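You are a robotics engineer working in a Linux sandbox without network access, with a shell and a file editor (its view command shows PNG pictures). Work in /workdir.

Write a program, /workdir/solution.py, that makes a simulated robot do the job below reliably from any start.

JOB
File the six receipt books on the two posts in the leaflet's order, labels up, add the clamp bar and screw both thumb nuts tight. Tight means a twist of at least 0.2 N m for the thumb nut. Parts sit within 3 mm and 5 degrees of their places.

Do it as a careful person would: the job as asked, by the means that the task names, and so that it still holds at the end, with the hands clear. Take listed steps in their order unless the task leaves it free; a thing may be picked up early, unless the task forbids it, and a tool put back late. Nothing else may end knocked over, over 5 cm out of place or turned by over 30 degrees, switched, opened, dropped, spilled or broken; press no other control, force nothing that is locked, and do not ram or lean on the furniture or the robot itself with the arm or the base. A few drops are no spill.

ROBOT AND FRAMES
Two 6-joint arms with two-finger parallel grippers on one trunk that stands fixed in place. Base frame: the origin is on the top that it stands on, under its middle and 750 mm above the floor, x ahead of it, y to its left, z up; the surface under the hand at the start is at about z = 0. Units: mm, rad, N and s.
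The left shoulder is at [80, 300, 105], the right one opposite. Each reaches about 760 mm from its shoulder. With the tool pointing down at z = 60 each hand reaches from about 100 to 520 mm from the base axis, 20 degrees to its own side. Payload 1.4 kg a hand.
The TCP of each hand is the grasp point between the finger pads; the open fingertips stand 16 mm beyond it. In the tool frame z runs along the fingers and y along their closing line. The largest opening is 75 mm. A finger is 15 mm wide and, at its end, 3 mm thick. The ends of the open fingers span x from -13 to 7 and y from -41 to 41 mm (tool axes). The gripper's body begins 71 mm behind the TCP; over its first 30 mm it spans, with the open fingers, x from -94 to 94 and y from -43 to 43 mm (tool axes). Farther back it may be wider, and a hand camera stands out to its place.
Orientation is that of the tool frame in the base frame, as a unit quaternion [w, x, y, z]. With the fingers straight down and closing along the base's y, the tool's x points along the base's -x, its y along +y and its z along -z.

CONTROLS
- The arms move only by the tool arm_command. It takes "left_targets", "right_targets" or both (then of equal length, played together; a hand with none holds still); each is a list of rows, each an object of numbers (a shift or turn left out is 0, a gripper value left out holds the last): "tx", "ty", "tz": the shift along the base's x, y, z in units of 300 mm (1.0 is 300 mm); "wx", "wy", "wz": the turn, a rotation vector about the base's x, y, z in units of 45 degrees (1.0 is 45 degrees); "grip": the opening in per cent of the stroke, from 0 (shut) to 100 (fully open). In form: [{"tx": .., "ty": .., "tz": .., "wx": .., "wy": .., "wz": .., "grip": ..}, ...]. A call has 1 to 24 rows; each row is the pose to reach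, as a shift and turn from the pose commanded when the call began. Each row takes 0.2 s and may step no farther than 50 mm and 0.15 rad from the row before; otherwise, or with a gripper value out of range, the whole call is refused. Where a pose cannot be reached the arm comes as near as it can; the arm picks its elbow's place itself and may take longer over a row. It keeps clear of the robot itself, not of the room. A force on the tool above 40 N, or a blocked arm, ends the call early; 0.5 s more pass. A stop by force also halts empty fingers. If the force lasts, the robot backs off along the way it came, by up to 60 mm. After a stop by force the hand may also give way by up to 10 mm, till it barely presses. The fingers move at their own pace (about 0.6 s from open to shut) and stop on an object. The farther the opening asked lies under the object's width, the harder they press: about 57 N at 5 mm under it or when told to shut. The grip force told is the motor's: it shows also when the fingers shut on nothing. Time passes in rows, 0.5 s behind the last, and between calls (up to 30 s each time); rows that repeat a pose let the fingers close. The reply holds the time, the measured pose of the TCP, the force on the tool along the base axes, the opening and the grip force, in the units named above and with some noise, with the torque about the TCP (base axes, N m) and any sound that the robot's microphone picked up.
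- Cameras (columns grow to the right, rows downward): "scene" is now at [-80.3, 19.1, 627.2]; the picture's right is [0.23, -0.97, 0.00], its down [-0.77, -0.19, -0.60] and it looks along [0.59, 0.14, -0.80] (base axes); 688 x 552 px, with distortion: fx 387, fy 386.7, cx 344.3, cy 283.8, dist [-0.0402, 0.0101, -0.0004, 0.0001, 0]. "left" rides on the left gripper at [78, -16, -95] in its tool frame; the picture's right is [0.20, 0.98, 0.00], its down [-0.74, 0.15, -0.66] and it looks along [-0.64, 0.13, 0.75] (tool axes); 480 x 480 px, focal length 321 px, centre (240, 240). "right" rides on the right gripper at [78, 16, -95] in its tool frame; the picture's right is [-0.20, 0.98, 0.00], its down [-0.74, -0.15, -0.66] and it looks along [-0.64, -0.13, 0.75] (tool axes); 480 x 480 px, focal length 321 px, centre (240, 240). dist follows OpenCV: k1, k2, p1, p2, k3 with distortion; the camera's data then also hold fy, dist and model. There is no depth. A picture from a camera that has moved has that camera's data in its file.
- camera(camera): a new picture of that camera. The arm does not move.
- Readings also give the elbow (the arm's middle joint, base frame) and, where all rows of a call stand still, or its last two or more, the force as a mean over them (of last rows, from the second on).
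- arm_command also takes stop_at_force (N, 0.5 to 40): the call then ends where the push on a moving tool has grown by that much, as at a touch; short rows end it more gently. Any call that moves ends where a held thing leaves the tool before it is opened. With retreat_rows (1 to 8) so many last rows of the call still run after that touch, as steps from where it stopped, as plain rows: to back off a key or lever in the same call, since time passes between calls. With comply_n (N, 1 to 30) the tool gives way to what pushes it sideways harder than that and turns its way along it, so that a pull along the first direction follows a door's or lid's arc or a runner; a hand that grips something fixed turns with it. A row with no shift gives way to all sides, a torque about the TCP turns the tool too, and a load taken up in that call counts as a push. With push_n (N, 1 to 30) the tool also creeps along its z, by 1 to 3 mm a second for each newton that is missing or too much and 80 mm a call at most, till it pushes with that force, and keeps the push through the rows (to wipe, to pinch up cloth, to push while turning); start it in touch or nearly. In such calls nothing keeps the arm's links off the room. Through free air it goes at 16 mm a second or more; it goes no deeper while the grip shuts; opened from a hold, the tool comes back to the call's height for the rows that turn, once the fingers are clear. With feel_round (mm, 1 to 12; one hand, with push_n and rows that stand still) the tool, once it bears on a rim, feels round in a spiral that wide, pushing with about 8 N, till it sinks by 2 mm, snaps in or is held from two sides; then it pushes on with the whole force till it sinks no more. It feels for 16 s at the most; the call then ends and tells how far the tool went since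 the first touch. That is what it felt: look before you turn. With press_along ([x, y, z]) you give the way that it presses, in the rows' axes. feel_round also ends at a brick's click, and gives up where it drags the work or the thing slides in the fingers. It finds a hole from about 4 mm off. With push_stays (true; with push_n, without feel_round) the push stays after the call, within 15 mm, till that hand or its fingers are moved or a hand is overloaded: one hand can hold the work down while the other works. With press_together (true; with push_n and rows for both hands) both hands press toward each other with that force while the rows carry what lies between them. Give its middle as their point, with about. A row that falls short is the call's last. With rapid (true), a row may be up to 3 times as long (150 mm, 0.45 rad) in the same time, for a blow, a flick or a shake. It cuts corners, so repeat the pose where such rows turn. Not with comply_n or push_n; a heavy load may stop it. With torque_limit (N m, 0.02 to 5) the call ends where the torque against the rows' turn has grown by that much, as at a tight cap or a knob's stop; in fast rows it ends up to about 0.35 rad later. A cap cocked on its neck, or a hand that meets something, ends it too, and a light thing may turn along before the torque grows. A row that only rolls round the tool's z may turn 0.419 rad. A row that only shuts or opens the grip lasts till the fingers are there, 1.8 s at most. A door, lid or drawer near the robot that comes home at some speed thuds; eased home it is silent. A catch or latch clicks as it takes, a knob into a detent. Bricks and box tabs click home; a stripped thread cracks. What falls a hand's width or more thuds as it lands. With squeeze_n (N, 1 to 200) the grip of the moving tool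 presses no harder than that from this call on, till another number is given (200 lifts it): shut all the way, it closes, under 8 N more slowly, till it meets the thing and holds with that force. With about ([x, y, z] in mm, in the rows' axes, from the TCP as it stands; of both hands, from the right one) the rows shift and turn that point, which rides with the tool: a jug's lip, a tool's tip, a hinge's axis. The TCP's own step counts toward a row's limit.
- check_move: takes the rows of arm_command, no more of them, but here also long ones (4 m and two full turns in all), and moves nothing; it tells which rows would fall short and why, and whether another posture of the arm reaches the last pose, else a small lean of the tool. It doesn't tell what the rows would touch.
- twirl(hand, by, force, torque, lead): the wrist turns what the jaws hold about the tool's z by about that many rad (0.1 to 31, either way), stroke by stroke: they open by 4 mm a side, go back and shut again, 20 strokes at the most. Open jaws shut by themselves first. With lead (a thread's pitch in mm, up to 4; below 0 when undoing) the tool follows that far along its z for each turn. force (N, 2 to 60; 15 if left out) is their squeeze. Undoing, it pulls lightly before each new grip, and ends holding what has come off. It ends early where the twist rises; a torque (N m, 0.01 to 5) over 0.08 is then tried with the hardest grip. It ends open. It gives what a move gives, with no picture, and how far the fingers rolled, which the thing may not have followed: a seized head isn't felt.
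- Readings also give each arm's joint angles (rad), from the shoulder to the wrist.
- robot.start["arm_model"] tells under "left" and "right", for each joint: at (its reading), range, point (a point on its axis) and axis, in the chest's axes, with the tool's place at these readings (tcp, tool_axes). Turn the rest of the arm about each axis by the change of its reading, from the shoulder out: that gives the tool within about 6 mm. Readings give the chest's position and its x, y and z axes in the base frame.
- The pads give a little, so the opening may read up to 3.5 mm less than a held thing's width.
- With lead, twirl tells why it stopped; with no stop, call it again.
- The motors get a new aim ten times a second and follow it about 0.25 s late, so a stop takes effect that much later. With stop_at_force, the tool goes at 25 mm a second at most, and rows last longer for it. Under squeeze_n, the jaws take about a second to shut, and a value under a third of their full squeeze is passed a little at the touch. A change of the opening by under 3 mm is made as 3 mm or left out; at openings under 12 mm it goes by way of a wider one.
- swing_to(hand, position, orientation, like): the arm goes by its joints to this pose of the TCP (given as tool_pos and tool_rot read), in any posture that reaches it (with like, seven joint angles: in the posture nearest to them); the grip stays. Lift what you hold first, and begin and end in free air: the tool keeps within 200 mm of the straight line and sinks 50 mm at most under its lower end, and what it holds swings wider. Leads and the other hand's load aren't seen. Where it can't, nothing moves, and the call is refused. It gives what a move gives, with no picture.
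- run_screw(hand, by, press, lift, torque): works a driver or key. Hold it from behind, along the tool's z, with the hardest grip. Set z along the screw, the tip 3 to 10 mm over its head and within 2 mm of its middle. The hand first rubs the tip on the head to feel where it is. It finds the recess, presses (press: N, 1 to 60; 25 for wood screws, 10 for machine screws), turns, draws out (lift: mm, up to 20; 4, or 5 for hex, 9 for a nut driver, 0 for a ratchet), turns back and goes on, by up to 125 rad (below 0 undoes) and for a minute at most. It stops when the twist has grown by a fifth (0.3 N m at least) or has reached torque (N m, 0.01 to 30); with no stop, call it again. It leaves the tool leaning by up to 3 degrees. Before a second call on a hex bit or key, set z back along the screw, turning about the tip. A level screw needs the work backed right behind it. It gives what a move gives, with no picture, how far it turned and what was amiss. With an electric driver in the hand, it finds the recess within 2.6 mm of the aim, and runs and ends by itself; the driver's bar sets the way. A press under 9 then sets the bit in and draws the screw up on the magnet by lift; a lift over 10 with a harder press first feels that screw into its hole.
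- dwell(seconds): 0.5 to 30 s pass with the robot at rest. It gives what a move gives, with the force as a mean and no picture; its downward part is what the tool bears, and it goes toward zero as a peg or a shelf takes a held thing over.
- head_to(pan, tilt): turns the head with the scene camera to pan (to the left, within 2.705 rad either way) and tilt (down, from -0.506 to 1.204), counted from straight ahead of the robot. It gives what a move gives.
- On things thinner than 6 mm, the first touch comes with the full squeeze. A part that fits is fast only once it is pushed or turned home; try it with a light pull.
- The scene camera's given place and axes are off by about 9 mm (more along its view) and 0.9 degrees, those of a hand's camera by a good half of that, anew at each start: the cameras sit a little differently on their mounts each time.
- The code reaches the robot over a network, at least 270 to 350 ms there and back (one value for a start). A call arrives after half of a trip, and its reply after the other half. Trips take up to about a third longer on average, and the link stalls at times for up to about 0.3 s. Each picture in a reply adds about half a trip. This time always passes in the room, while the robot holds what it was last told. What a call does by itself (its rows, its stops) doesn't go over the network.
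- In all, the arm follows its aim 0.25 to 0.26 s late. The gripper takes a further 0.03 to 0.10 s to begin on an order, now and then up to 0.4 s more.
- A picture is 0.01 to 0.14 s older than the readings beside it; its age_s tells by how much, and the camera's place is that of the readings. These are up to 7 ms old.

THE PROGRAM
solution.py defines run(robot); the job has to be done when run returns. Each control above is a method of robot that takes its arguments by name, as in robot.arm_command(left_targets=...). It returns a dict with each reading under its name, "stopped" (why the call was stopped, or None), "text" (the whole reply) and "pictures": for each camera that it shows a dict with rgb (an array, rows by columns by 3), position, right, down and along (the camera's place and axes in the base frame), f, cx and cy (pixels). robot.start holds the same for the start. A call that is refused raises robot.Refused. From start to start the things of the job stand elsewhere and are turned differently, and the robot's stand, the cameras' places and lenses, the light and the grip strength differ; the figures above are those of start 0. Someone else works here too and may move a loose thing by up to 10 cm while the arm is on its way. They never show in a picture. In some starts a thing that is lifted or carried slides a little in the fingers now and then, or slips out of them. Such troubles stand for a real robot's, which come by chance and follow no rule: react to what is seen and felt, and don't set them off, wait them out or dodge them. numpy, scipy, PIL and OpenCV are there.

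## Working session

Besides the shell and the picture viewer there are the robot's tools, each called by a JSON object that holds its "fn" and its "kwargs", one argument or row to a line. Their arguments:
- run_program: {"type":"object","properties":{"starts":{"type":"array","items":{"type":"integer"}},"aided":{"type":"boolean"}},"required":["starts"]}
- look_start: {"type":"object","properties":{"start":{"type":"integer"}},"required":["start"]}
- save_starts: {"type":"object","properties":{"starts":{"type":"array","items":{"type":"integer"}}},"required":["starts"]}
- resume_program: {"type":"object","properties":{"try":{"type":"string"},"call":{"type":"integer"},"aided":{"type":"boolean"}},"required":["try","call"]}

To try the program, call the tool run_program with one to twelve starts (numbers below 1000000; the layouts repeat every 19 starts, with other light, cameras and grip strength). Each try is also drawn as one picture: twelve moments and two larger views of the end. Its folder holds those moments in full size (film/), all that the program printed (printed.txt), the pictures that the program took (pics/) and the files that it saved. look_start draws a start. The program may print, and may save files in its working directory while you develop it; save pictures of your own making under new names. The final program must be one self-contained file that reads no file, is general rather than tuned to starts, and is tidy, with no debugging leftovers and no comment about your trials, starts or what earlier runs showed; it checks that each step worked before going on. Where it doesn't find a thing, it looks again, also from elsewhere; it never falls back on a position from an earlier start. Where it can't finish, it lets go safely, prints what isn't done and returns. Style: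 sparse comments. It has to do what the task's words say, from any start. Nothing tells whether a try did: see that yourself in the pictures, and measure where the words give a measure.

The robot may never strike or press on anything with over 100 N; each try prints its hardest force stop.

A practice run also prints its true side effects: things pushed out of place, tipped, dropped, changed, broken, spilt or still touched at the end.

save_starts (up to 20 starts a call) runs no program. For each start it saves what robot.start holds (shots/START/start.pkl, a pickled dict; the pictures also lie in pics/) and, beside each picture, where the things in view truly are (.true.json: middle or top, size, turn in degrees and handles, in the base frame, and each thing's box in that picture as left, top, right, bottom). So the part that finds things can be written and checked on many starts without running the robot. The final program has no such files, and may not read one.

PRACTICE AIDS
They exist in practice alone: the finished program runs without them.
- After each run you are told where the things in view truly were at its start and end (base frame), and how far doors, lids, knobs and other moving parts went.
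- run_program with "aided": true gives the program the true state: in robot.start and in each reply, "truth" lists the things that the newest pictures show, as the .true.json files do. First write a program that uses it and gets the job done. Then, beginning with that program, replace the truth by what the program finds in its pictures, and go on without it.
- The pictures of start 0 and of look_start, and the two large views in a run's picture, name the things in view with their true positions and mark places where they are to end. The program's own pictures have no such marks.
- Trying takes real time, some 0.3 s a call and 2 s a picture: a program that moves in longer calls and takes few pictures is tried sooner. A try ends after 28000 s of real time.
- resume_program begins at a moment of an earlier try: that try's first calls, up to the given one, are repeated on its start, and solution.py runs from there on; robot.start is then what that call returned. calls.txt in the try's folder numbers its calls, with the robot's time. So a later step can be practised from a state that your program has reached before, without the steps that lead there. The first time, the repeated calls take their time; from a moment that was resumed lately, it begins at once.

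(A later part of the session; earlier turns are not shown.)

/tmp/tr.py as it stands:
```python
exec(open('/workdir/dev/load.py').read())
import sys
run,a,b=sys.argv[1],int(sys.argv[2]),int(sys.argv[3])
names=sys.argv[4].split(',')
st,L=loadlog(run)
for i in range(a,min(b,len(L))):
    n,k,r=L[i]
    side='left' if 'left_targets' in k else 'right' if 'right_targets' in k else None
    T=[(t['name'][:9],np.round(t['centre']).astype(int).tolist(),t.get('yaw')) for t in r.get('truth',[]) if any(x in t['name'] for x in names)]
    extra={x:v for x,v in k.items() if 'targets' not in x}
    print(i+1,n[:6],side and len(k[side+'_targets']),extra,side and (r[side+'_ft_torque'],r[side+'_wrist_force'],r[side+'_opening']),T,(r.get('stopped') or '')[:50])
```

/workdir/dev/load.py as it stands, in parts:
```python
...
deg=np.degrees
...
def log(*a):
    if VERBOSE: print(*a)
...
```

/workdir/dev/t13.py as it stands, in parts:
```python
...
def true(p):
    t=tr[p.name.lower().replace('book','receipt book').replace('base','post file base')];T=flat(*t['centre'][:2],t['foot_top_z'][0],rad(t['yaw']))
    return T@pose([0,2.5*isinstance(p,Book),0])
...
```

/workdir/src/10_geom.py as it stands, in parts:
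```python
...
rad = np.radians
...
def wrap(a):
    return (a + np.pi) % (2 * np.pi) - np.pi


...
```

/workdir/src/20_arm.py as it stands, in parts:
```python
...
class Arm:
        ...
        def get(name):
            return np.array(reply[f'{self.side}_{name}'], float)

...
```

```bash
cd /workdir; grep -n "screw\|stroke\|FAILED\|nut seen" runs/025_start205/debug.txt | cut -c1-220 | tail -50
```

```text
184: 312  689.1 screw first thumb nut 4.285021752540042 left [ 0.26  0.   -0.97] 135.0
187: 314  692.6    nut seen 0.74 [-0.5  0.1  3.5  0.8 -0.1  0. ]
188: 320  706.1       stroke 0 134.3 [-0.3 -0.2  0.7] [-10.4   1.5   0.2] [-0.03, -0.14, 0.08] 22.5 58.3 None
189: 326  723.6       stroke 0 134.8 [-0.6 -0.9 -1.2] [-5.   1.3  0.3] [-0.15, -0.02, 0.11] 22.7 57.7 None
190: 328  732.5       stroke 0 134.6 [-0.4 -0.4  0.3] [-11.5   0.5   0.3] [0.03, -0.29, 0.1] 22.5 58.5 None
191: 330  741.2       stroke 0 134.8 [-0.5 -1.7 -0.3] [-4.2  1.2 -0.4] [-0.11, 0.03, 0.11] 22.5 58.3 None
192: 332  749.6       stroke 0 135.0 [-0.4 -0.2  0.7] [-6.9  0.5 -0.6] [-0.06, -0.13, 0.08] 22.5 58.0 None
193: 334  758.7       stroke 0 134.5 [-0.1  0.   0.8] [ 3.1 -1.6  2.7] [0.22, 0.11, 0.13] 22.5 57.3 None
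194: 336  767.5       stroke 0 135.0 [-0.9 -2.4  0.2] [-11.5   1.6   0.5] [0.03, -0.28, 0.14] 22.5 57.7 None
195: 338  775.5       stroke 0 135.0 [-0.3 -1.   0.6] [-5.6  0.1  0.3] [-0.11, 0.02, 0.08] 22.5 57.8 None
196: 340  783.8       stroke 0 134.8 [-0.8 -1.2  0.5] [-4.5  0.3  0.1] [-0.1, -0.13, 0.08] 22.5 58.7 None
197: 342  792.5       stroke 0 134.8 [-0.5 -1.  -0.1] [-3.4  1.4 -0.7] [-0.01, 0.28, 0.09] 22.7 57.4 None
198: 344  801.5       stroke 0 135.0 [-0.7 -1.3 -0.3] [-5.1  1.  -0.3] [-0.1, 0.1, 0.06] 22.7 57.9 None
199: 346  810.2       stroke 0 134.8 [-0.5 -1.9  0.4] [-10.1   2.5  -0.2] [-0.11, -0.26, 0.01] 22.5 58.0 None
200: 348  818.9       stroke 0 134.8 [-0.5 -1.4 -0.4] [-2.4  1.3 -0.4] [-0.06, 0.2, 0.09] 22.7 58.1 None
201: 350  827.7       stroke 0 134.7 [-0.6 -1.4  1.1] [ 4.5 -1.1  2.7] [0.02, 0.27, 0.09] 22.5 58.2 None
202: 352  836.0       stroke 0 134.6 [-0.8 -2.   0.7] [ 3.7 -1.   2. ] [-0.09, 0.16, 0.14] 22.5 58.5 None
203: 354  845.9       stroke 0 134.0 [-0.5 -1.1  0.2] [ 0.5 -0.6 -0.1] [0.04, 0.29, 0.23] 22.5 58.4 None
204: 356  855.6       stroke 0 70.4 [ 0.5 -0.6  0.5] [ 0.  -1.   0.6] [0.12, 0.02, -0.06] 22.5 58.0 stopped in row 11 (left hand): the torque grew by the amount asked; th
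205: 362  871.9       stroke 2 38.2 [ 0.7  0.1 -0.9] [-0.2 -0.4 -0.8] [0.24, 0.04, -0.05] 24.1 58.6 stopped in row 16 (left hand): the torque grew by the amount asked; th
206: 368  886.0       stroke 2 20.8 [2.5 0.4 0.7] [ 1.1 -1.2  0.7] [0.09, 0.01, 0.06] 22.5 58.0 stopped in row 9 (left hand): the torque grew by the amount asked; the
209: 371  888.9    nut seen 0.77 [-0.  -0.3 -0.4 -0.1 -0.6  0. ]
238: 425 1003.9 FAILED second thumb nut stopped in row 4 (left hand): the held thing left the tool; the commanded pose is now the measured one
273: 492 1138.8 screw second thumb nut 3.1021893163118808 left [ 0.  0. -1.] 165.0
276: 494 1144.4    nut seen 0.94 [-0.7 -0.6  4.5 -0.1 -1.8 -0. ]
277: 501 1161.3       stroke 0 164.6 [ 0.1 -3.3  0.8] [-4.6  3.7  0. ] [-0.03, -0.12, 0.09] 24.1 58.0 None
278: 503 1170.8       stroke 0 164.2 [-0.  -2.2  1.1] [ 0.2 -0.2  0.7] [0.04, -0.23, 0.06] 22.5 57.9 None
279: 505 1180.8       stroke 0 164.4 [-0.5 -1.1  1. ] [ 8.9 -3.2  4.9] [-0.03, 0.29, -0.02] 23.9 58.6 None
280: 507 1190.6       stroke 0 164.3 [-0.6 -0.8  1.3] [ 0.  -0.5  0.5] [0.13, -0.26, 0.08] 23.7 57.8 None
281: 509 1200.6       stroke 0 164.6 [-0.5 -0.7  0.9] [ 1.6 -0.4  2.9] [-0.2, 0.04, 0.05] 22.7 57.8 None
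282: 514 1215.7       stroke 0 164.6 [-0.3 -1.5  1.4] [-5.6  2.8  0. ] [-0.05, -0.26, 0.12] 23.9 57.9 None
283: 516 1226.2       stroke 0 164.2 [0.2 0.5 2.2] [ 8.2 -6.4  5. ] [0.15, 0.21, 0.07] 22.5 58.4 None
284: 518 1236.3       stroke 0 164.2 [-0.3  2.2  1.4] [-6.4  0.6  0.5] [0.07, -0.29, 0.08] 23.7 58.0 None
285: 524 1255.6       stroke 0 163.9 [ 1.  -1.9  0.3] [ 1.4 -3.7  2.7] [0.15, -0.33, 0.12] 23.7 57.4 None
286: 526 1265.1       stroke 0 164.5 [-0.7 -0.2  1.7] [ 4.5 -1.9  4.3] [-0.26, 0.08, 0.11] 22.7 58.0 None
287: 532 1280.4       stroke 0 16.9 [ 1.2  2.2 -0.2] [ 0.4 -0.9  0.2] [0.13, -0.31, 0.01] 24.1 58.0 stopped in row 3 (left hand): the torque grew by the amount asked; the
288: 538 1296.6       stroke 2 64.9 [ 1.3 -0.6  0.1] [ 3.2 -0.7  2.7] [0.38, 0.36, 0.03] 22.5 58.2 None
289: 544 1314.0       stroke 1 64.3 [ 2.1 -0.2  0.2] [-6.8  1.4  0.9] [0.05, 0.06, 0.06] 22.5 58.2 None
290: 550 1327.3       stroke 0 16.3 [ 0.4  7.6 -0.9] [ 2.2 -0.8  1.2] [0.08, 0.06, 0.11] 22.5 57.6 stopped in row 5 (left hand): the torque grew by the amount asked; the
291: 556 1343.2       stroke 2 65.1 [ 0.9  3.  -0.2] [-2.5  0.1  0. ] [0.22, 0.04, 0.09] 22.5 57.6 None
292: 562 1360.5       stroke 1 65.0 [-2.6  1.4  1.1] [-5.4  1.8  0. ] [-0.15, -0.09, 0.04] 22.7 58.3 None
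293: 568 1377.6       stroke 0 164.0 [-0.3  4.   0.7] [ 4.3 -3.2  2.4] [0.24, -0.25, 0.11] 22.7 58.2 None
294: 574 1395.1       stroke 0 87.7 [25.5 -6.3 -0.9] [-12.3   1.3   0.4] [0.7, 0.11, -0.02] 22.9 58.2 out of reach
295: 574 1395.1 FAILED second thumb nut out of reach
```

```bash
cd /workdir; python3 /tmp/tr.py 025_start205 500 576 base,post,nut | sed "s/('thumb nut', \[[0-9]*, -*[0-9]*, 99\], -*[0-9.]*)//; s/arm_co//; s/post file/base/; s/thumb nut/n/g" | cut -c1-200 | awk '{print}' | head -80
```

```text
501  22 {'torque_limit': 0.25} ([-0.03, -0.12, 0.09], [-4.6, 3.7, 0.0], 24.1) [('base', [398, 194, 51], -162.0), ('n', [364, 168, 103], 17.0), ] 
502  15 {'rapid': True} ([-0.07, 0.2, -0.06], [2.8, -0.8, 1.4], 23.3) [('base', [398, 194, 51], -162.0), ('n', [364, 168, 103], 17.0), ] 
503  22 {'torque_limit': 0.25} ([0.04, -0.23, 0.06], [0.2, -0.2, 0.7], 22.5) [('base', [398, 194, 51], -162.0), ('n', [364, 168, 103], -139.0), ] 
504  15 {'rapid': True} ([-0.06, -0.02, -0.01], [1.1, 0.2, 1.9], 23.9) [('base', [398, 194, 51], -162.0), ('n', [364, 168, 103], -139.0), ] 
505  22 {'torque_limit': 0.25} ([-0.03, 0.29, -0.02], [8.9, -3.2, 4.9], 23.9) [('base', [398, 194, 51], -162.0), ('n', [364, 168, 103], 56.0), ] 
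506  15 {'rapid': True} ([-0.07, -0.02, -0.04], [0.0, 0.2, 0.6], 23.9) [('base', [398, 194, 51], -162.0), ('n', [364, 168, 103], 56.0), ] 
507  22 {'torque_limit': 0.25} ([0.13, -0.26, 0.08], [0.0, -0.5, 0.5], 23.7) [('base', [398, 194, 51], -162.0), ('n', [364, 168, 102], -106.0), ] 
508  15 {'rapid': True} ([-0.02, 0.13, -0.02], [1.4, -1.5, 0.8], 22.7) [('base', [398, 194, 51], -162.0), ('n', [364, 168, 102], -109.0), ] 
509  22 {'torque_limit': 0.25} ([-0.2, 0.04, 0.05], [1.6, -0.4, 2.9], 22.7) [('base', [398, 194, 51], -162.0), ('n', [364, 168, 102], 87.0), ] 
510  15 {'rapid': True} ([-0.04, 0.31, -0.03], [0.1, -0.1, -0.3], 23.9) [('base', [398, 194, 51], -162.0), ('n', [364, 168, 102], 87.0), ] 
511  1 {} ([-0.06, 0.02, 0.0], [-0.8, 0.4, -0.2], 31.9) [('base', [398, 194, 51], -162.0), ('n', [364, 168, 102], 87.0), ] 
512  12 {} ([-0.08, 0.08, 0.01], [-0.5, -0.8, 0.5], 31.9) [('base', [398, 194, 51], -162.0), ('n', [364, 168, 102], 87.0), ] 
513  1 {'squeeze_n': 200.0} ([-0.05, -0.21, 0.03], [-1.0, 0.7, -0.3], 23.9) [('base', [398, 194, 51], -162.0), ('n', [364, 168, 102], 87.0), ] 
514  22 {'torque_limit': 0.25} ([-0.05, -0.26, 0.12], [-5.6, 2.8, 0.0], 23.9) [('base', [398, 194, 51], -162.0), ('n', [364, 168, 102], -78.0), ] 
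515  15 {'rapid': True} ([0.01, 0.33, -0.04], [2.6, -1.6, 2.4], 23.7) [('base', [398, 194, 51], -162.0), ('n', [364, 168, 102], -78.0), ] 
516  22 {'torque_limit': 0.25} ([0.15, 0.21, 0.07], [8.2, -6.4, 5.0], 22.5) [('base', [398, 194, 51], -162.0), ('n', [364, 168, 101], 130.0), ] 
517  15 {'rapid': True} ([-0.05, 0.01, -0.03], [1.2, -0.7, 0.7], 23.9) [('base', [398, 194, 51], -162.0), ('n', [364, 168, 101], 129.0), ] 
518  22 {'torque_limit': 0.25} ([0.07, -0.29, 0.08], [-6.4, 0.6, 0.5], 23.7) [('base', [398, 194, 51], -162.0), ('n', [364, 168, 101], -38.0), ] 
519  15 {'rapid': True} ([0.04, 0.19, -0.06], [0.0, -1.5, -0.8], 23.9) [('base', [398, 194, 51], -162.0), ('n', [364, 168, 101], -35.0), ] 
520  1 {} ([-0.05, 0.02, -0.05], [-0.9, -1.2, 0.9], 31.9) [('base', [398, 194, 51], -162.0), ('n', [364, 168, 101], -35.0), ] 
521  12 {} ([-0.04, 0.06, -0.03], [0.3, -0.3, 0.9], 31.9) [('base', [398, 194, 51], -162.0), ('n', [364, 168, 101], -35.0), ] 
522  12 {} ([-0.08, -0.01, -0.06], [-5.4, 2.8, -2.7], 31.9) [('base', [398, 194, 51], -162.0), ('n', [364, 168, 101], -35.0), ] 
523  1 {'squeeze_n': 200.0} ([0.02, 0.03, -0.02], [-0.8, 0.3, 0.8], 23.9) [('base', [398, 194, 51], -162.0), ('n', [364, 168, 101], -35.0), ] 
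524  22 {'torque_limit': 0.25} ([0.15, -0.33, 0.12], [1.4, -3.7, 2.7], 23.7) [('base', [398, 194, 51], -162.0), ('n', [364, 168, 101], 164.0), ] 
525  15 {'rapid': True} ([-0.11, -0.11, -0.01], [-0.2, -0.1, 0.7], 22.7) [('base', [398, 194, 51], -162.0), ('n', [364, 168, 101], 160.0), ] 
526  22 {'torque_limit': 0.25} ([-0.26, 0.08, 0.11], [4.5, -1.9, 4.3], 22.7) [('base', [398, 194, 51], -162.0), ('n', [364, 168, 100], -4.0), ] 
527  15 {'rapid': True} ([0.02, 0.02, -0.01], [1.5, -2.4, 1.0], 23.9) [('base', [398, 194, 51], -162.0), ('n', [364, 168, 100], 4.0), ] 
528  1 {} ([-0.08, -0.07, -0.06], [0.9, -0.5, 1.7], 31.9) [('base', [398, 194, 51], -162.0), ('n', [364, 168, 100], 5.0), ] 
529  12 {} ([-0.07, 0.04, 0.02], [0.7, 0.7, 0.1], 31.9) [('base', [398, 194, 51], -162.0), ('n', [364, 168, 100], 5.0), ] 
530  12 {} ([-0.01, 0.06, 0.02], [-1.0, 0.5, 0.7], 31.9) [('base', [398, 194, 51], -162.0), ('n', [364, 168, 100], 5.0), ] 
531  1 {'squeeze_n': 200.0} ([0.03, -0.06, 0.0], [-0.7, 0.2, -1.0], 24.1) [('base', [398, 194, 51], -162.0), ('n', [364, 168, 100], 5.0), ] 
532  22 {'torque_limit': 0.25} ([0.13, -0.31, 0.01], [0.4, -0.9, 0.2], 24.1) [('base', [398, 194, 51], -162.0), ('n', [364, 168, 100], -12.0), ] stopped in row 3 (left hand): the torque grew by t
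533  1 {} ([0.09, 0.03, 0.08], [0.4, -1.2, 0.3], 32.1) [('base', [398, 194, 51], -162.0), ('n', [364, 168, 100], -13.0), ] 
534  3 {} ([0.09, -0.08, -0.04], [4.2, -1.1, 2.6], 31.9) [('base', [398, 194, 51], -162.0), ('n', [364, 168, 100], -13.0), ] 
535  12 {} ([-0.1, -0.03, -0.02], [-0.5, -0.4, -0.4], 31.9) [('base', [398, 194, 51], -162.0), ('n', [364, 168, 100], -13.0), ] 
536  12 {} ([-0.04, 0.04, 0.0], [-2.5, 0.1, 1.3], 32.1) [('base', [398, 194, 51], -162.0), ('n', [364, 168, 100], -13.0), ] 
537  1 {'squeeze_n': 200.0} ([-0.06, -0.18, 0.04], [-1.7, 1.2, -0.6], 22.5) [('base', [398, 194, 51], -162.0), ('n', [364, 168, 100], -19.0), ] 
538  23 {'torque_limit': 0.32} ([0.38, 0.36, 0.03], [3.2, -0.7, 2.7], 22.5) [('base', [398, 194, 51], -162.0), ('n', [364, 168, 100], -84.0), ] 
539  9 {'rapid': True} ([0.02, 0.05, 0.0], [0.2, -2.5, 0.7], 22.5) [('base', [398, 194, 51], -162.0), ('n', [364, 168, 100], -65.0), ] 
540  1 {} ([0.02, -0.11, -0.04], [-2.3, -1.8, 0.0], 32.5) [('base', [398, 194, 51], -162.0), ('n', [364, 168, 100], -65.0), ] 
541  12 {} ([-0.03, -0.11, -0.03], [-1.2, -1.2, -0.3], 32.5) [('base', [398, 194, 51], -162.0), ('n', [364, 168, 100], -65.0), ] 
542  12 {} ([-0.08, -0.01, -0.03], [-1.4, 0.3, -0.5], 32.5) [('base', [398, 194, 51], -162.0), ('n', [364, 168, 100], -65.0), ] 
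543  1 {'squeeze_n': 200.0} ([-0.06, -0.09, 0.04], [-2.0, 0.8, 0.3], 22.5) [('base', [398, 194, 51], -162.0), ('n', [364, 168, 100], -64.0), ] 
544  23 {'torque_limit': 0.32} ([0.05, 0.06, 0.06], [-6.8, 1.4, 0.9], 22.5) [('base', [398, 194, 51], -162.0), ('n', [364, 168, 100], -129.0), ] 
545  9 {'rapid': True} ([-0.03, 0.0, -0.03], [0.1, -3.1, -0.5], 22.7) [('base', [398, 194, 51], -162.0), ('n', [364, 168, 100], -104.0), ] 
546  1 {} ([-0.1, -0.1, -0.05], [-0.3, -1.6, 0.9], 32.5) [('base', [398, 194, 51], -162.0), ('n', [364, 168, 100], -104.0), ] 
547  12 {} ([-0.05, 0.02, -0.02], [-0.7, -0.6, -0.6], 32.8) [('base', [398, 194, 51], -162.0), ('n', [364, 168, 100], -104.0), ] 
548  12 {} ([0.03, 0.0, -0.01], [-0.9, -0.3, -0.7], 32.5) [('base', [398, 194, 51], -162.0), ('n', [364, 168, 100], -104.0), ] 
549  1 {'squeeze_n': 200.0} ([0.0, -0.08, 0.02], [-1.3, 1.1, -0.5], 22.7) [('base', [398, 194, 51], -162.0), ('n', [364, 168, 100], -104.0), ] 
550  22 {'torque_limit': 0.25} ([0.08, 0.06, 0.11], [2.2, -0.8, 1.2], 22.5) [('base', [398, 197, 51], -164.0), ('n', [364, 172, 100], -121.0), ] stopped in row 5 (left hand): the torque grew by t
551  1 {} ([-0.03, -0.19, 0.21], [-0.5, 0.4, 1.6], 32.3) [('base', [398, 197, 51], -164.0), ('n', [364, 172, 100], -122.0), ] 
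552  3 {} ([0.05, -0.06, -0.02], [1.0, 0.4, 1.3], 32.3) [('base', [398, 197, 51], -164.0), ('n', [364, 172, 100], -122.0), ] 
553  12 {} ([0.0, 0.01, 0.02], [-0.6, 0.1, 0.4], 32.5) [('base', [398, 197, 51], -164.0), ('n', [364, 172, 100], -122.0), ] 
554  12 {} ([0.04, 0.01, 0.02], [-1.6, 1.6, 0.2], 32.3) [('base', [398, 197, 51], -164.0), ('n', [364, 172, 100], -122.0), ] 
555  1 {'squeeze_n': 200.0} ([0.07, -0.11, -0.01], [-1.2, -0.3, 0.5], 23.7) [('base', [398, 197, 51], -164.0), ('n', [364, 172, 100], -121.0), ] 
556  23 {'torque_limit': 0.32} ([0.22, 0.04, 0.09], [-2.5, 0.1, 0.0], 22.5) [('base', [398, 197, 51], -164.0), ('n', [364, 172, 100], -176.0), ] 
557  9 {'rapid': True} ([0.05, 0.16, -0.07], [-0.4, -1.4, 0.4], 22.3) [('base', [398, 197, 51], -164.0), ('n', [364, 172, 100], -109.0), ] 
558  1 {} ([-0.04, -0.07, -0.04], [0.7, -0.8, 1.8], 32.3) [('base', [398, 197, 51], -164.0), ('n', [364, 172, 100], -110.0), ] 
559  12 {} ([-0.01, -0.03, 0.03], [-1.3, -1.0, 0.3], 32.3) [('base', [398, 197, 51], -164.0), ('n', [364, 172, 100], -110.0), ] 
560  12 {} ([-0.05, -0.06, 0.02], [-2.0, 0.1, 0.2], 32.3) [('base', [398, 197, 51], -164.0), ('n', [364, 172, 100], -110.0), ] 
561  1 {'squeeze_n': 200.0} ([-0.03, 0.13, -0.03], [-0.8, 0.5, 0.7], 22.7) [('base', [398, 197, 51], -164.0), ('n', [364, 172, 100], -110.0), ] 
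562  23 {'torque_limit': 0.32} ([-0.15, -0.09, 0.04], [-5.4, 1.8, 0.0], 22.7) [('base', [398, 197, 51], -164.0), ('n', [364, 172, 100], -174.0), ] 
563  9 {'rapid': True} ([-0.04, -0.03, -0.02], [0.1, -3.2, 0.2], 22.3) [('base', [398, 197, 51], -164.0), ('n', [364, 172, 100], -115.0), ] 
564  1 {} ([-0.03, -0.12, -0.02], [-0.3, -2.0, 1.0], 32.1) [('base', [398, 197, 51], -164.0), ('n', [364, 172, 100], -115.0), ] 
565  12 {} ([-0.03, -0.01, -0.01], [-1.1, -0.3, 0.1], 32.1) [('base', [398, 197, 51], -164.0), ('n', [364, 172, 100], -115.0), ] 
566  12 {} ([-0.09, -0.05, 0.03], [-1.4, 0.8, -0.2], 32.1) [('base', [398, 197, 51], -164.0), ('n', [364, 172, 100], -115.0), ] 
567  1 {'squeeze_n': 200.0} ([0.07, 0.12, 0.01], [1.7, 0.4, 1.5], 22.7) [('base', [398, 197, 51], -164.0), ('n', [364, 172, 100], -111.0), ] 
568  22 {'torque_limit': 0.25} ([0.24, -0.25, 0.11], [4.3, -3.2, 2.4], 22.7) [('base', [398, 197, 51], -164.0), ('n', [364, 172, 100], 86.0), ] 
569  15 {'rapid': True} ([-0.05, -0.27, -0.95], [-1.9, 1.1, 1.9], 23.1) [('base', [294, 187, 51], -41.0), ('n', [333, 172, 100], -155.0), ] 
570  1 {} ([0.11, 0.13, -0.98], [-1.3, 1.0, 2.7], 32.3) [('base', [294, 187, 51], -41.0), ('n', [333, 172, 100], -156.0), ] 
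571  14 {} ([-0.05, 0.17, -1.46], [-4.5, 4.6, 4.8], 32.5) [('base', [293, 185, 51], -38.0), ('n', [334, 171, 100], -154.0), ] 
572  14 {} ([0.32, 0.26, -1.48], [-8.9, 3.2, 7.5], 32.8) [('base', [294, 183, 51], -37.0), ('n', [334, 170, 100], -153.0), ] 
573  1 {'squeeze_n': 200.0} ([0.13, -0.53, -0.33], [-11.9, 2.4, 4.6], 22.9) [('base', [295, 172, 52], -29.0), ('n', [337, 165, 100], -150.0), ] 
574  22 {'torque_limit': 0.25} ([0.7, 0.11, -0.02], [-12.3, 1.3, 0.4], 22.9) [('base', [338, 165, 52], -24.0), ('n', [380, 162, 100], 117.0), ] 
575 dwell None {'seconds': 0.5} None [('base', [338, 165, 52], -24.0), ('n', [380, 162, 100], 117.0), ] 
576  1 {} ([0.09, 0.09, -0.03], [5.5, -1.2, 1.9], 36.8) [('base', [338, 164, 51], -24.0), , ('n', [307, 193, 99], 148.0)] 
```

```bash
cd /workdir; ls runs/025_start190 | head -30; python3 /tmp/tr.py 025_start190 425 506 post,nut | sed "s/arm_co//; s/post file/base/; s/thumb nut/n/g" | cut -c1-200 | grep -v "camera"
```

```text
calls.txt
debug.txt
film
film.png
log.pkl
pics
printed.txt
solution.py
state_178.pkl
state_201.pkl
state_224.pkl
state_249.pkl
state_277.pkl
state_373.pkl
state_42.pkl
state_471.pkl
state_506.pkl
state_69.pkl
state_92.pkl
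426  15 {'rapid': True} ([0.02, 0.23, -0.01], [1.6, -0.6, 0.8], 23.8) [('base', [282, 113, 51], -3.0), ('n', [322, 124, 102], 82.0), ('n', [242, 129, 99], 140.0)] 
427  22 {'torque_limit': 0.25} ([0.05, 0.18, 0.0], [5.2, -4.1, 3.2], 23.5) [('base', [282, 113, 51], -3.0), ('n', [322, 124, 101], -79.0), ('n', [242, 129, 99], 140.0)] 
428  15 {'rapid': True} ([0.11, 0.03, 0.0], [1.8, -1.4, 0.9], 22.7) [('base', [282, 113, 51], -3.0), ('n', [322, 124, 101], -82.0), ('n', [242, 129, 99], 140.0)] 
429  22 {'torque_limit': 0.25} ([0.05, 0.34, 0.1], [6.6, -4.6, 3.3], 22.7) [('base', [282, 113, 51], -3.0), ('n', [322, 124, 101], 112.0), ('n', [242, 129, 99], 140.0)] 
430  15 {'rapid': True} ([0.02, -0.07, 0.01], [1.0, -0.8, 1.2], 24.1) [('base', [282, 113, 51], -3.0), ('n', [322, 124, 101], 111.0), ('n', [242, 129, 99], 140.0)] 
431  22 {'torque_limit': 0.25} ([-0.26, -0.38, 0.12], [1.3, -1.7, 1.6], 24.1) [('base', [282, 113, 51], -3.0), ('n', [322, 124, 100], -53.0), ('n', [242, 129, 99], 140.0)] 
432  15 {'rapid': True} ([0.1, 0.29, -0.04], [-0.7, -0.6, -0.3], 23.8) [('base', [282, 113, 51], -3.0), ('n', [322, 124, 100], -53.0), ('n', [242, 129, 99], 140.0)] 
433  22 {'torque_limit': 0.25} ([0.04, -0.25, 0.12], [-4.0, 3.4, -0.2], 23.5) [('base', [282, 113, 51], -3.0), ('n', [322, 124, 100], 146.0), ('n', [242, 129, 99], 140.0)] 
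434  15 {'rapid': True} ([-0.13, -0.16, 0.04], [0.2, -0.1, 0.0], 23.2) [('base', [282, 113, 51], -3.0), ('n', [322, 124, 100], 146.0), ('n', [242, 129, 99], 140.0)] 
435  22 {'torque_limit': 0.25} ([0.16, 0.38, 0.11], [8.2, -4.6, 2.8], 22.7) [('base', [282, 113, 51], -3.0), ('n', [322, 124, 100], -23.0), ('n', [242, 129, 99], 140.0)] 
436  15 {'rapid': True} ([0.08, 0.26, -0.04], [1.1, -0.5, 0.7], 24.1) [('base', [282, 113, 51], -3.0), ('n', [322, 124, 100], -23.0), ('n', [243, 129, 99], 140.0)] 
437  22 {'torque_limit': 0.25} ([0.03, 0.26, 0.1], [5.3, -3.0, 4.0], 24.1) [('base', [282, 113, 51], -3.0), ('n', [322, 124, 99], 172.0), ('n', [243, 129, 99], 140.0)] 
438  15 {'rapid': True} ([0.0, -0.05, -0.03], [0.5, -0.1, -0.2], 23.8) [('base', [282, 113, 51], -3.0), ('n', [322, 124, 99], 172.0), ('n', [243, 129, 99], 140.0)] 
439  22 {'torque_limit': 0.25} ([0.05, -0.09, 0.0], [-0.7, -1.6, 3.9], 23.0) [('base', [282, 113, 51], -3.0), ('n', [322, 124, 99], 16.0), ('n', [243, 129, 99], 140.0)] 
440  15 {'rapid': True} ([-0.02, -0.29, 0.03], [1.7, -1.0, 1.0], 23.8) [('base', [282, 113, 51], -3.0), ('n', [322, 124, 99], 16.0), ('n', [243, 129, 99], 140.0)] 
441  22 {'torque_limit': 0.25} ([-0.02, 0.31, -0.03], [-1.5, 2.3, 0.0], 23.5) [('base', [282, 113, 51], -3.0), ('n', [322, 124, 99], -131.0), ('n', [243, 129, 99], 140.0)] stopped in row 21 (left hand
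442  1 {} ([-0.03, -0.02, 0.0], [0.2, 0.7, -0.5], 31.4) [('base', [282, 113, 51], -3.0), ('n', [322, 124, 99], -131.0), ('n', [243, 129, 99], 140.0)] 
443  19 {} ([0.06, -0.02, -0.02], [2.7, -1.1, 2.2], 31.4) [('base', [282, 113, 51], -3.0), ('n', [322, 124, 99], -131.0), ('n', [243, 129, 99], 140.0)] 
444  12 {} ([0.01, -0.02, -0.04], [-3.0, 1.6, -1.5], 31.4) [('base', [282, 113, 51], -3.0), ('n', [322, 124, 99], -131.0), ('n', [243, 129, 99], 140.0)] 
445  12 {} ([-0.01, -0.02, 0.03], [0.3, 0.3, -1.4], 31.4) [('base', [282, 113, 51], -3.0), ('n', [322, 124, 99], -131.0), ('n', [243, 129, 99], 140.0)] 
446  1 {'squeeze_n': 200.0} ([-0.06, -0.19, 0.02], [-1.8, 1.6, -0.8], 22.7) [('base', [282, 113, 51], -3.0), ('n', [322, 124, 99], -131.0), ('n', [243, 129, 99], 140.0)] 
447  23 {'torque_limit': 0.32} ([0.03, 0.03, -0.1], [1.0, -0.4, -0.8], 22.7) [('base', [282, 113, 51], -3.0), ('n', [322, 124, 99], -164.0), ('n', [243, 129, 99], 140.0)] stopped in row 14 (left hand)
448  1 {} ([0.01, 0.02, -0.06], [0.8, 0.1, 0.3], 32.5) [('base', [282, 113, 51], -3.0), ('n', [322, 124, 99], -164.0), ('n', [243, 129, 99], 140.0)] 
449  5 {} ([0.08, -0.01, -0.1], [1.8, -1.9, 1.9], 32.5) [('base', [282, 113, 51], -3.0), ('n', [322, 124, 99], -164.0), ('n', [243, 129, 99], 140.0)] 
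450  12 {} ([-0.01, -0.02, 0.01], [-0.7, 1.9, -0.6], 32.5) [('base', [282, 113, 51], -3.0), ('n', [322, 124, 99], -164.0), ('n', [243, 129, 99], 140.0)] 
451  1 {'squeeze_n': 200.0} ([0.03, 0.01, 0.05], [-1.6, 0.4, -0.1], 23.8) [('base', [282, 113, 51], -3.0), ('n', [322, 124, 99], -164.0), ('n', [243, 129, 99], 140.0)] 
452  23 {'torque_limit': 0.32} ([0.12, -0.02, 0.02], [1.6, 0.1, -0.1], 23.8) [('base', [282, 113, 51], -3.0), ('n', [322, 124, 99], -167.0), ('n', [243, 129, 99], 140.0)] stopped in row 3 (left hand):
454  1 {} ([-0.01, 0.0, -0.02], [-0.6, -0.9, 0.2], 31.6) [('base', [282, 113, 51], -3.0), ('n', [322, 124, 99], -167.0), ('n', [243, 129, 99], 140.0)] 
455  1 {} ([-0.03, 0.04, -0.04], [2.3, -0.9, 0.3], 31.6) [('base', [282, 113, 51], -3.0), ('n', [322, 124, 99], -167.0), ('n', [243, 129, 99], 140.0)] 
456  12 {} ([0.0, 0.0, -0.03], [-1.2, 1.5, -0.8], 31.6) [('base', [282, 113, 51], -3.0), ('n', [322, 124, 99], -167.0), ('n', [243, 129, 99], 140.0)] 
457  1 {'squeeze_n': 200.0} ([-0.13, -0.11, 0.02], [0.5, 0.2, 0.1], 23.2) [('base', [282, 113, 51], -3.0), ('n', [322, 124, 99], -167.0), ('n', [243, 129, 99], 140.0)] 
459  7 {} ([0.12, 0.32, 0.35], [-1.4, -1.0, 0.2], 23.2) [('base', [282, 113, 51], -3.0), ('n', [322, 124, 99], -171.0), ('n', [243, 129, 99], 140.0)] 
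461  7 {} ([0.21, 0.32, 0.3], [-2.6, -0.5, 0.2], 23.2) [('base', [282, 113, 51], -3.0), ('n', [322, 124, 99], -177.0), ('n', [243, 129, 99], 140.0)] 
463  7 {} ([0.29, 0.35, 0.33], [-2.1, 0.5, -0.1], 23.2) [('base', [282, 113, 51], -3.0), ('n', [322, 124, 99], 177.0), ('n', [243, 129, 99], 140.0)] 
465  7 {} ([0.23, 0.33, 0.3], [-2.0, -0.4, -0.3], 23.2) [('base', [282, 113, 51], -3.0), ('n', [322, 124, 99], 172.0), ('n', [243, 129, 99], 140.0)] 
467  7 {} ([0.23, 0.28, 0.33], [-2.5, 1.4, -2.9], 23.2) [('base', [282, 113, 51], -3.0), ('n', [322, 124, 99], 166.0), ('n', [243, 129, 99], 140.0)] 
469  1 {} ([-0.02, -0.01, 0.08], [-1.5, 0.7, -1.8], 34.2) [('base', [282, 113, 51], -3.0), ('n', [322, 124, 99], 165.0), ('n', [243, 129, 99], 140.0)] 
470  4 {} ([0.07, -0.08, 0.0], [4.1, -2.8, 2.2], 34.2) [('base', [282, 113, 51], -3.0), ('n', [322, 124, 99], 165.0), ('n', [243, 129, 99], 140.0)] 
472  7 {} ([0.02, 0.07, 0.05], [1.7, -1.0, 1.2], 44.2) [('base', [282, 113, 51], -3.0), ('n', [322, 124, 99], 165.0), ('n', [243, 129, 99], 140.0)] 
474  2 {} ([-0.04, -0.04, 0.03], [3.8, -3.1, 0.7], 36.4) [('base', [282, 113, 51], -3.0), ('n', [322, 124, 99], 165.0), ('n', [243, 129, 99], 140.0)] 
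475  2 {} ([0.07, 0.03, 0.07], [2.3, -4.0, 2.6], 33.3) [('base', [282, 113, 51], -3.0), ('n', [322, 124, 99], 165.0), ('n', [243, 129, 99], 140.0)] 
476  1 {} ([0.06, 0.01, 0.02], [0.9, -0.5, 0.0], 33.3) [('base', [282, 113, 51], -3.0), ('n', [322, 124, 99], 165.0), ('n', [243, 129, 99], 140.0)] 
477  12 {} ([0.03, 0.02, 0.02], [0.9, -0.3, -0.1], 33.3) [('base', [282, 113, 51], -3.0), ('n', [322, 124, 99], 165.0), ('n', [243, 129, 99], 140.0)] 
478  12 {} ([0.01, -0.03, 0.04], [-0.9, 1.0, -1.7], 33.3) [('base', [282, 113, 51], -3.0), ('n', [322, 124, 99], 165.0), ('n', [243, 129, 99], 140.0)] 
479  1 {'squeeze_n': 200.0} ([-0.07, -0.06, -0.01], [-1.6, 1.1, 0.6], 22.7) [('base', [282, 113, 51], -3.0), ('n', [322, 124, 99], 165.0), ('n', [243, 129, 99], 140.0)] 
480  23 {'torque_limit': 0.32} ([-0.16, 0.1, 0.02], [0.5, 0.4, -0.8], 22.7) [('base', [282, 113, 51], -3.0), ('n', [322, 124, 99], 165.0), ('n', [243, 129, 99], 120.0)] stopped in row 10 (left hand): 
481  1 {} ([0.0, 0.0, 0.01], [0.4, -0.1, -0.2], 32.8) [('base', [282, 113, 51], -3.0), ('n', [322, 124, 99], 165.0), ('n', [243, 129, 99], 120.0)] 
482  3 {} ([0.01, 0.0, -0.03], [2.2, -3.1, 1.7], 32.8) [('base', [282, 113, 51], -3.0), ('n', [322, 124, 99], 165.0), ('n', [243, 129, 99], 120.0)] 
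483  12 {} ([-0.01, 0.01, 0.04], [-1.0, 0.1, -1.8], 32.8) [('base', [282, 113, 51], -3.0), ('n', [322, 124, 99], 165.0), ('n', [243, 129, 99], 120.0)] 
484  12 {} ([0.0, 0.01, 0.02], [0.9, 0.3, 1.1], 32.8) [('base', [282, 113, 51], -3.0), ('n', [322, 124, 99], 165.0), ('n', [243, 129, 99], 120.0)] 
485  1 {'squeeze_n': 200.0} ([-0.08, -0.06, 0.04], [0.7, -1.1, 1.0], 24.1) [('base', [282, 113, 51], -3.0), ('n', [322, 124, 99], 165.0), ('n', [243, 129, 99], 120.0)] 
486  23 {'torque_limit': 0.32} ([-0.04, 0.1, -0.02], [0.8, 0.5, 0.2], 22.4) [('base', [282, 113, 51], -3.0), ('n', [322, 124, 99], 165.0), ('n', [243, 129, 99], 120.0)] stopped in row 9 (left hand): t
488  1 {} ([-0.01, 0.01, -0.02], [0.6, 0.3, -0.5], 32.5) [('base', [282, 113, 51], -3.0), ('n', [322, 124, 99], 165.0), ('n', [243, 129, 99], 120.0)] 
489  3 {} ([0.05, 0.03, -0.11], [5.4, -2.5, 3.4], 32.5) [('base', [282, 113, 51], -3.0), ('n', [322, 124, 99], 165.0), ('n', [243, 129, 99], 120.0)] 
490  12 {} ([0.0, -0.01, -0.05], [3.5, -1.1, 1.6], 32.5) [('base', [282, 113, 51], -3.0), ('n', [322, 124, 99], 165.0), ('n', [243, 129, 99], 120.0)] 
491  12 {} ([0.0, 0.04, -0.02], [0.7, -1.0, 1.6], 32.5) [('base', [282, 113, 51], -3.0), ('n', [322, 124, 99], 165.0), ('n', [243, 129, 99], 120.0)] 
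492  1 {'squeeze_n': 200.0} ([0.18, 0.1, 0.0], [1.3, -1.6, 0.8], 24.1) [('base', [282, 113, 51], -3.0), ('n', [322, 124, 99], 165.0), ('n', [243, 129, 99], 120.0)] 
494  7 {} ([0.09, 0.07, 0.25], [-1.4, 0.8, 0.2], 24.1) [('base', [282, 113, 51], -3.0), ('n', [322, 124, 99], 165.0), ('n', [243, 129, 99], 120.0)] 
496  7 {} ([-0.13, -0.08, 0.11], [-0.7, 1.6, -0.7], 23.5) [('base', [282, 113, 51], -3.0), ('n', [322, 124, 99], 165.0), ('n', [243, 129, 99], 120.0)] 
498  7 {} ([-0.12, -0.04, 0.0], [-1.6, 2.4, 0.5], 22.7) [('base', [282, 113, 51], -3.0), ('n', [322, 124, 99], 165.0), ('n', [243, 129, 99], 120.0)] 
500  7 {} ([-0.17, -0.04, 0.5], [-2.3, 1.8, -0.9], 22.4) [('base', [282, 113, 51], -3.0), ('n', [322, 124, 99], 165.0), ('n', [243, 129, 99], 120.0)] 
502  7 {} ([-0.14, 0.01, 0.85], [-0.2, 2.1, 0.4], 22.7) [('base', [282, 113, 51], -3.0), ('n', [322, 124, 99], 165.0), ('n', [243, 129, 99], 120.0)] 
504  1 {} ([-0.04, -0.05, 0.07], [0.1, 2.3, -0.4], 33.6) [('base', [282, 113, 51], -3.0), ('n', [322, 124, 99], 165.0), ('n', [243, 129, 99], 120.0)] 
505  4 {} ([-0.07, -0.04, 0.01], [1.7, -0.2, -0.4], 33.6) [('base', [282, 113, 51], -3.0), ('n', [322, 124, 99], 165.0), ('n', [243, 129, 99], 120.0)] 
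```

```bash
cd /workdir; cat > /tmp/tr2.py <<'E'
exec(open('/workdir/dev/load.py').read())
import sys
for s in (190,191,192,194,197,207):
    st,L=pickle.load(open(f'/workdir/runs/025_start{s}/log.pkl','rb'))
    print('==',s, set(re.findall(r'sound[^\n]*',' '.join(r['text'] for n,k,r in L))))
    last=None
    for i,(n,k,r) in enumerate(L):
        N=[(t['yaw'],t['centre']) for t in r.get('truth',[]) if t['name']=='thumb nut']
        if len(N)==2:
            if last and k.get('torque_limit') and (r['stopped'] or k['torque_limit']>0.3):
                d=[round(deg(wrap(rad(b[0]-a[0])))) for a,b in zip(N,last)]
                print(i+1,k['torque_limit'],d,(r['stopped'] or '')[:18],end=' | ')
            last=N
    print()
E
python3 /tmp/tr2.py
```

```text
== 190 set()
353 0.25 [0, 103] stopped in row 16  | 359 0.32 [0, 40]  | 364 0.32 [0, 16] stopped in row 15  | 370 0.32 [0, 7] stopped in row 5 ( | 441 0.25 [147, 0] stopped in row 21  | 447 0.32 [33, 0] stopped in row 14  | 452 0.32 [3, 0] stopped in row 3 ( | 480 0.32 [0, 20] stopped in row 10  | 486 0.32 [0, 0] stopped in row 9 ( | 
== 191 set()
352 0.25 [121, 0] stopped in row 17  | 357 0.32 [51, 0] stopped in row 21  | 363 0.32 [16, 0] stopped in row 8 ( | 487 0.25 [0, 71] stopped in row 12  | 493 0.32 [0, 35] stopped in row 15  | 499 0.32 [0, 5] stopped in row 10  | 527 0.32 [19, 0] stopped in row 10  | 533 0.32 [0, 0] stopped in row 9 ( | 
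== 192 set()
387 0.25 [60, 0] stopped in row 11  | 393 0.32 [45, 0] stopped in row 19  | 399 0.32 [3, 0] stopped in row 3 ( | 483 0.25 [0, 138] stopped in row 22  | 489 0.32 [0, 43]  | 513 0.25 [0, 4] stopped in row 3 ( | 519 0.32 [0, 13] stopped in row 11  | 525 0.32 [0, 25] stopped in row 19  | 553 0.32 [63, 0] stopped in row 23  | 558 0.32 [0, 0] stopped in row 3 ( | 
== 194 set()
375 0.25 [0, 76] stopped in row 12  | 380 0.32 [0, 36] stopped in row 15  | 386 0.32 [0, 2] stopped in row 9 ( | 456 0.25 [44, 0] stopped in row 9 ( | 462 0.32 [39, 0] stopped in row 21  | 468 0.32 [2, 0] stopped in row 4 ( | 497 0.32 [0, 27] stopped in row 19  | 503 0.32 [0, 0] stopped in row 4 ( | 
== 197 set()
366 0.25 [0, 73] stopped in row 13  | 372 0.32 [0, 64]  | 374 0.32 [0, 1] stopped in row 5 ( | 380 0.32 [0, 1] stopped in row 5 ( | 465 0.25 [73, 0] stopped in row 13  | 470 0.32 [64, 1]  | 472 0.32 [2, 0] stopped in row 8 ( | 478 0.32 [1, 0] stopped in row 9 ( | 510 0.32 [0, 21] stopped in row 14  | 515 0.32 [0, 0] stopped in row 3 ( | 
== 207 set()
364 0.25 [0, 65] stopped in row 10  | 370 0.32 [0, 40] stopped in row 23  | 376 0.32 [0, 2] stopped in row 7 ( | 472 0.25 [9, 0] stopped in row 4 ( | 478 0.32 [35, 0] stopped in row 21  | 484 0.32 [4, 0] stopped in row 7 ( | 513 0.32 [0, 35] stopped in row 21  | 519 0.32 [0, 0] stopped in row 4 ( | 
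```

```bash
cd /workdir; awk '/CHECKPOINT.*clamp bar/{f=1} f' runs/025_start193/debug.txt | cut -c1-200 | head -100
```

```text
 312  689.7 CHECKPOINT 312 clamp bar
 317  706.2    examine first thumb nut [ 467.15 -277.09   14.  ] 
        0.88 (465.5,-274.6,6.0) yaw -14.3 up [0.05 0.08] 
        0.88 (465.6,-274.6,6.0) yaw -12.6 up [-0.02  0.31] 
        0.87 (465.5,-274.6,6.0) yaw -13.7 up [-0.14  0.29] 
        0.87 (465.5,-274.6,6.0) yaw -13.0 up [-0.1   0.22]
 317  706.2 first thumb nut (465.5,-274.6,6.0) yaw -14.3 up [0.05 0.08] right 3.6 [-8.    0.   21.86] [ 0.5   0.   -0.87] direct
 319  709.6    refit first thumb nut 0.88 69 [ 0.2  0.1  0.8 -0.7  0.3  0. ]
 321  711.5    refit first thumb nut 0.87 71 [ 0.1 -2.1 -0.6 -0.3 -0.   0. ]
 325  721.7    at grasp [-1.5 -0.5  0.3 -0.3  0.5 -0. ]
 326  723.0    opening 24.0 57.9
 328  724.6    hold 0.7 50 [ 3.3 -2.3 -2.2  2.   1.2 -1.2] 24.0 58.2
 328  724.6    shift [-9.38  3.45  0.  ]
 331  734.7    hold 0.82 49 [ 0.4  0.  -0.4 -0.  -0.3 -0. ] 24.0 58.0
 331  734.7    base June book 0.58 132 [ 3.2  2.1  1.1  0.7 -0.1 -0.3] [0.26 0.47 0.18]
 331  734.7    base base 0.86 37 [2.  0.2 0.6 0.3 0.2 0.4] [0.99 3.28 0.43]
 331  734.7    base June book 0.58 132 [ 3.2  2.1  1.1  0.7 -0.1 -0.3] [0.26 0.47 0.18]
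 331  734.7    base base 0.86 37 [2.  0.2 0.6 0.3 0.2 0.4] [0.99 3.27 0.43]
 331  734.7    posts 0.86 22 [-0.1 -0.4  0.5  0.   0.  -0.3]
 334  746.6       peck [0. 0.] [-0.43  0.76] [-1.01] [ 0.8 -0.5 -0. ] [-3.1 -2.4  0.3]
 335  752.2       peck [1. 0.] [1.4  0.12] [-0.87] [ 0.9 -0.7 -0. ] [-2.2 -1.4  1.1]
 336  757.7       peck [ 0.  -0.5] [0.45 0.03] [-0.93] [ 0.8 -0.6 -0.1] [-1.8 -1.   1.4]
 337  763.2       peck [-1.  -0.5] [-0.8   0.09] [-0.6] [ 0.8 -0.4 -0. ] [4.8 4.7 5.4]
 338  768.7       peck [ 2.  -0.5] [ 1.83 -0.45] [-0.61] [ 0.9 -0.3  0.1] [-1.  -1.3  1.9]
 340  770.5    hold 0.88 49 [-0.4  0.   0.4  0.5  0.4 -0.3] 23.9 58.4
 342  772.1    hold 0.88 49 [ 0.3 -0.  -0.3  0.1  0.1 -0. ] 23.9 57.8
 342  772.1    shift [-9.4   3.43  0.  ]
 345  778.3    hold 0.64 52 [-1.5 -0.9  1.8  1.4 -0.2 -0.9] 23.9 57.8
 345  778.3    base June book 0.65 116 [ 2.6  1.2  0.1  0.2 -0.3 -0.8] [0.22 0.34 0.09]
 345  778.3    base base 0.89 27 [ 5.8  5.  -3.4  0.4  0.1  0.1] [0.79 2.19 0.56]
 345  778.3    base June book 0.65 116 [ 2.6  1.2  0.1  0.2 -0.3 -0.8] [0.22 0.34 0.09]
 345  778.3    base base 0.69 26 [ 16.6  16.9 -12.3   0.6   0.6   0.8] [1.41 3.13 0.65]
 345  778.3    posts 0.5 22 [-0.1 -0.4  0.   0.  -0.   0.2]
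 349  793.5       peck [-2.5  0. ] [-2.98  0.55] [-1.01] [ 0.7 -0.5 -0. ] [-1.4 -2.4 -0.1]
 350  799.0       peck [ 0. -1.] [ 0.14 -0.75] [-1.81] [ 0.6 -0.4 -0. ] [-1.  -1.4  0.6]
 351  804.5       peck [2. 1.] [1.5  0.47] [-0.92] [ 0.6 -0.4 -0. ] [0.9 0.6 3.6]
 352  809.9       peck [-1.5 -1. ] [-0.66  0.27] [-6.86] [ 0.3 -0.2  0.2] [1.3 1.1 1.6]
 353  809.9    hold 0.62 53 [ 0.3 -0.2 -0.4  1.   0.2 -0.6] 23.8 57.9
 353  809.9    base June book 0.37 65 [ 2.7  2.2 -1.5 -0.1 -0.2 -0.3] [698.12 531.37 334.5 ]
 353  809.9    base base 1.0 18 [ 4.7  1.9 -6.4  0.1  0.1  0.2] [0.98 1.25 2.47]
 353  809.9    base June book 0.37 65 [ 2.8  2.3 -1.6 -0.2 -0.2 -0.3] [699.78 532.53 335.28]
 353  809.9    base base 0.82 22 [ 2.9  1.5 -3.3 -0.   0.7 -0.1] [0.75 1.16 2.21]
 353  809.9 FAILED first thumb nut the base is not where it was
 364  843.7    laid (220.0,-0.0,0.0) yaw 1.7 up [0. 0.] [ 0.6 -0.2  1.8  0.  -0.1  0.1] [-0.4 -0.9  4.6]
 372  863.2    examine base [363.48 142.33   9.  ] 
        0.58 (325.0,154.2,0.8) yaw -19.9 up [-0.85  0.83] 
        0.52 (322.9,155.8,5.5) yaw 160.0 up [ 0.43 -5.56] 
        0.52 (330.9,152.4,5.4) yaw -19.9 up [-1.08 -0.13] 
        0.51 (330.5,152.6,6.5) yaw -20.0 up [-1.26 -0.92]
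 372  863.2 first thumb nut (220.6,-0.2,0.0) yaw 1.8 up [-0. -0.] left 0.6 [ 0.   0.  22.5] [ 0.  0. -1.] direct
 374  869.8    refit first thumb nut 0.81 68 [ 2.4  2.4  3.4 -0.3  0.1  0. ]
 376  871.8    refit first thumb nut 0.87 68 [ 0.1  1.1 -0.7  0.2  0.1 -0. ]
 380  882.3    at grasp [-1.4  0.7 -1.7  0.1  0.2  0. ]
 381  883.6    opening 22.5 57.9
 383  885.4    hold 0.75 38 [ 2.   0.4  1.4 -0.1  0.2 -0. ] 22.5 58.2
 383  885.4    shift [18.8  -6.8   0.38]
 386  894.7    hold 0.83 38 [ 0.  -0.1 -0.2  0.2 -0.5 -0. ] 22.5 57.8
 386  894.7    base June book 0.3 202 [-0.9 -3.6  6.6  0.1  0.4 -0.4] [5.47 0.49 4.06]
 386  894.7    base base 0.56 59 [-0.2  2.  -1.9  0.1 -0.1 -0. ] [ 8.46  2.78 14.07]
 386  894.7    base June book 0.28 174 [14.7 -8.9  4.8  0.1 -0.1  0.1] [4.22 1.48 4.58]
 386  894.7    base base 0.59 66 [20.5 -5.3 -2.8  0.3 -0.1  0. ] [16.93  5.61 23.36]
 386  894.7    posts 0.5 12 [-0.1  0.  -0.  -0.  -0.   0. ]
 390  909.7       peck [0. 0.] [-0.7   0.49] [-9.11] [ 0. -0.  0.] [0.5 1.  0. ]
 391  909.7    hold 0.78 38 [ 0.7  0.  -0.7 -0.6  0.8  0. ] 22.4 57.7
 391  909.7    base June book 0.35 170 [-0.6 -2.8 -5.9 -0.1 -0.2 -0.5] [983.18 866.33 530.38]
 391  909.7    base base 0.59 70 [ 8.2 -3.4 -2.2  0.6  0.1 -0. ] [1.47 0.54 3.34]
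 391  909.7    base June book 0.5 156 [12.5 -7.8 -5.6 -0.1 -0.2 -0.5] [1.22 3.16 2.85]
 391  909.7    base base 0.86 74 [15.9 -6.3 -0.7  1.  -0.7 -0.1] [0.1  0.07 0.34]
 391  909.7    posts 0.22 14 [-0.1 -0.1 -0.1  0.  -0.  -0. ]
 391  909.7       sunk [ -8.61  17.62 -10.51]
 393  913.3    hold 0.81 38 [-0.4 -0.2  0.4  0.8 -0.6 -0. ] 22.4 58.1
 393  913.3    shift [18.8  -6.82  0.  ]
 396  923.9    hold 0.62 38 [ 0.   0.1  0.1 -0.3  0.2 -0. ] 22.4 58.2
 396  923.9    base June book 0.4 128 [ 0.2  1.4  2.7  0.3  1.6 -0.3] [0.15 0.4  0.33]
 396  923.9    base base 0.61 85 [-1.8 -3.7 -8.6 -0.7  0.5  0. ] [0.17 0.11 0.8 ]
 396  923.9    base June book 0.4 128 [ 0.2  1.4  2.7  0.3  1.6 -0.3] [0.15 0.4  0.33]
 396  923.9    base base 0.6 85 [-1.7 -3.6 -8.1 -0.6 -0.1  0. ] [0.16 0.11 0.73]
 396  923.9    posts 0.32 22 [0.3 0.  0.1 0.  0.  0.2]
 400  939.6       peck [0. 0.] [0.75 0.75] [-5.56] [-0.2 -0.3 -0.3] [-0.4 -0.6  1.8]
 401  939.6    hold 0.53 38 [ 0.1  0.3 -0.1 -0.7  0.1 -0. ] 22.4 57.8
 401  939.6 FAILED first thumb nut it slipped
 410  964.5    laid (240.0,60.0,0.0) yaw -60.0 up [ 0. -0.] [-0.6  0.1  2.3  0.   0.  -0.1] [-0.3 -0.5  4.7]
 412  967.5 first thumb nut (239.4,60.1,0.0) yaw -60.1 up [ 0. -0.] left 0.8 [-2.78  0.   22.76] [ 0.17  0.   -0.98] direct
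 414  969.6    refit first thumb nut 0.89 69 [ 1.1 -1.1  2.3 -0.1  0.2  0. ]
 416  971.5    refit first thumb nut 0.9 69 [-0.7  0.3 -0.1  0.1  0.1 -0. ]
 419  978.8    at grasp [ 0.3 -0.7  1.3 -0.2 -0.5  0.2]
 420  980.1    opening 22.6 57.6
 422  981.8    hold 1.0 36 [-1.2  0.4 -1.1 -0.5 -1.2  0.1] 22.6 58.0
 422  981.8    shift [ 9.41 -3.37  0.  ]
 425  990.0    hold 0.89 36 [ 0.1 -0.3 -0.3  0.9 -0.4 -0.1] 22.6 57.8
 425  990.0    base June book 0.48 132 [ 0.1  3.2  2.6 -0.  -0.6 -0.7] [0.5  0.26 0.61]
 425  990.0    base base 0.8 71 [ 4.4  1.7 -0.1 -0.4  0.9 -0.2] [0.5  0.21 0.48]
 425  990.0    posts 0.46 22 [0. 0. 0. 0. 0. 0.]
 429 1004.2       peck [0. 0.] [-0.74 -0.48] [-9.64] [0.1 0.1 0.1] [ 1.2 -0.7 -0.5]
 430 1004.2    hold 0.92 36 [-0.   0.4  0.2 -1.2  0.4  0.2] 22.6 57.8
 430 1004.2    base June book 0.37 123 [  3.8  -8.4 -18.4   0.7   0.1   0.4] [13.86  4.21  1.42]
 430 1004.2    base base 0.95 53 [-4.9  1.9  0.4 -0.2  0.   0. ] [937.24 344.33   7.46]
 430 1004.2    posts 0.17 3 [ 0.   0.1 -0.  -0.   0.   0. ]
 430 1004.2       sunk [  6.05   0.67 -10.13]
 432 1006.7    hold 0.97 36 [ 0.1 -0.2 -0.1  0.7 -0.1 -0.1] 22.6 58.5
```

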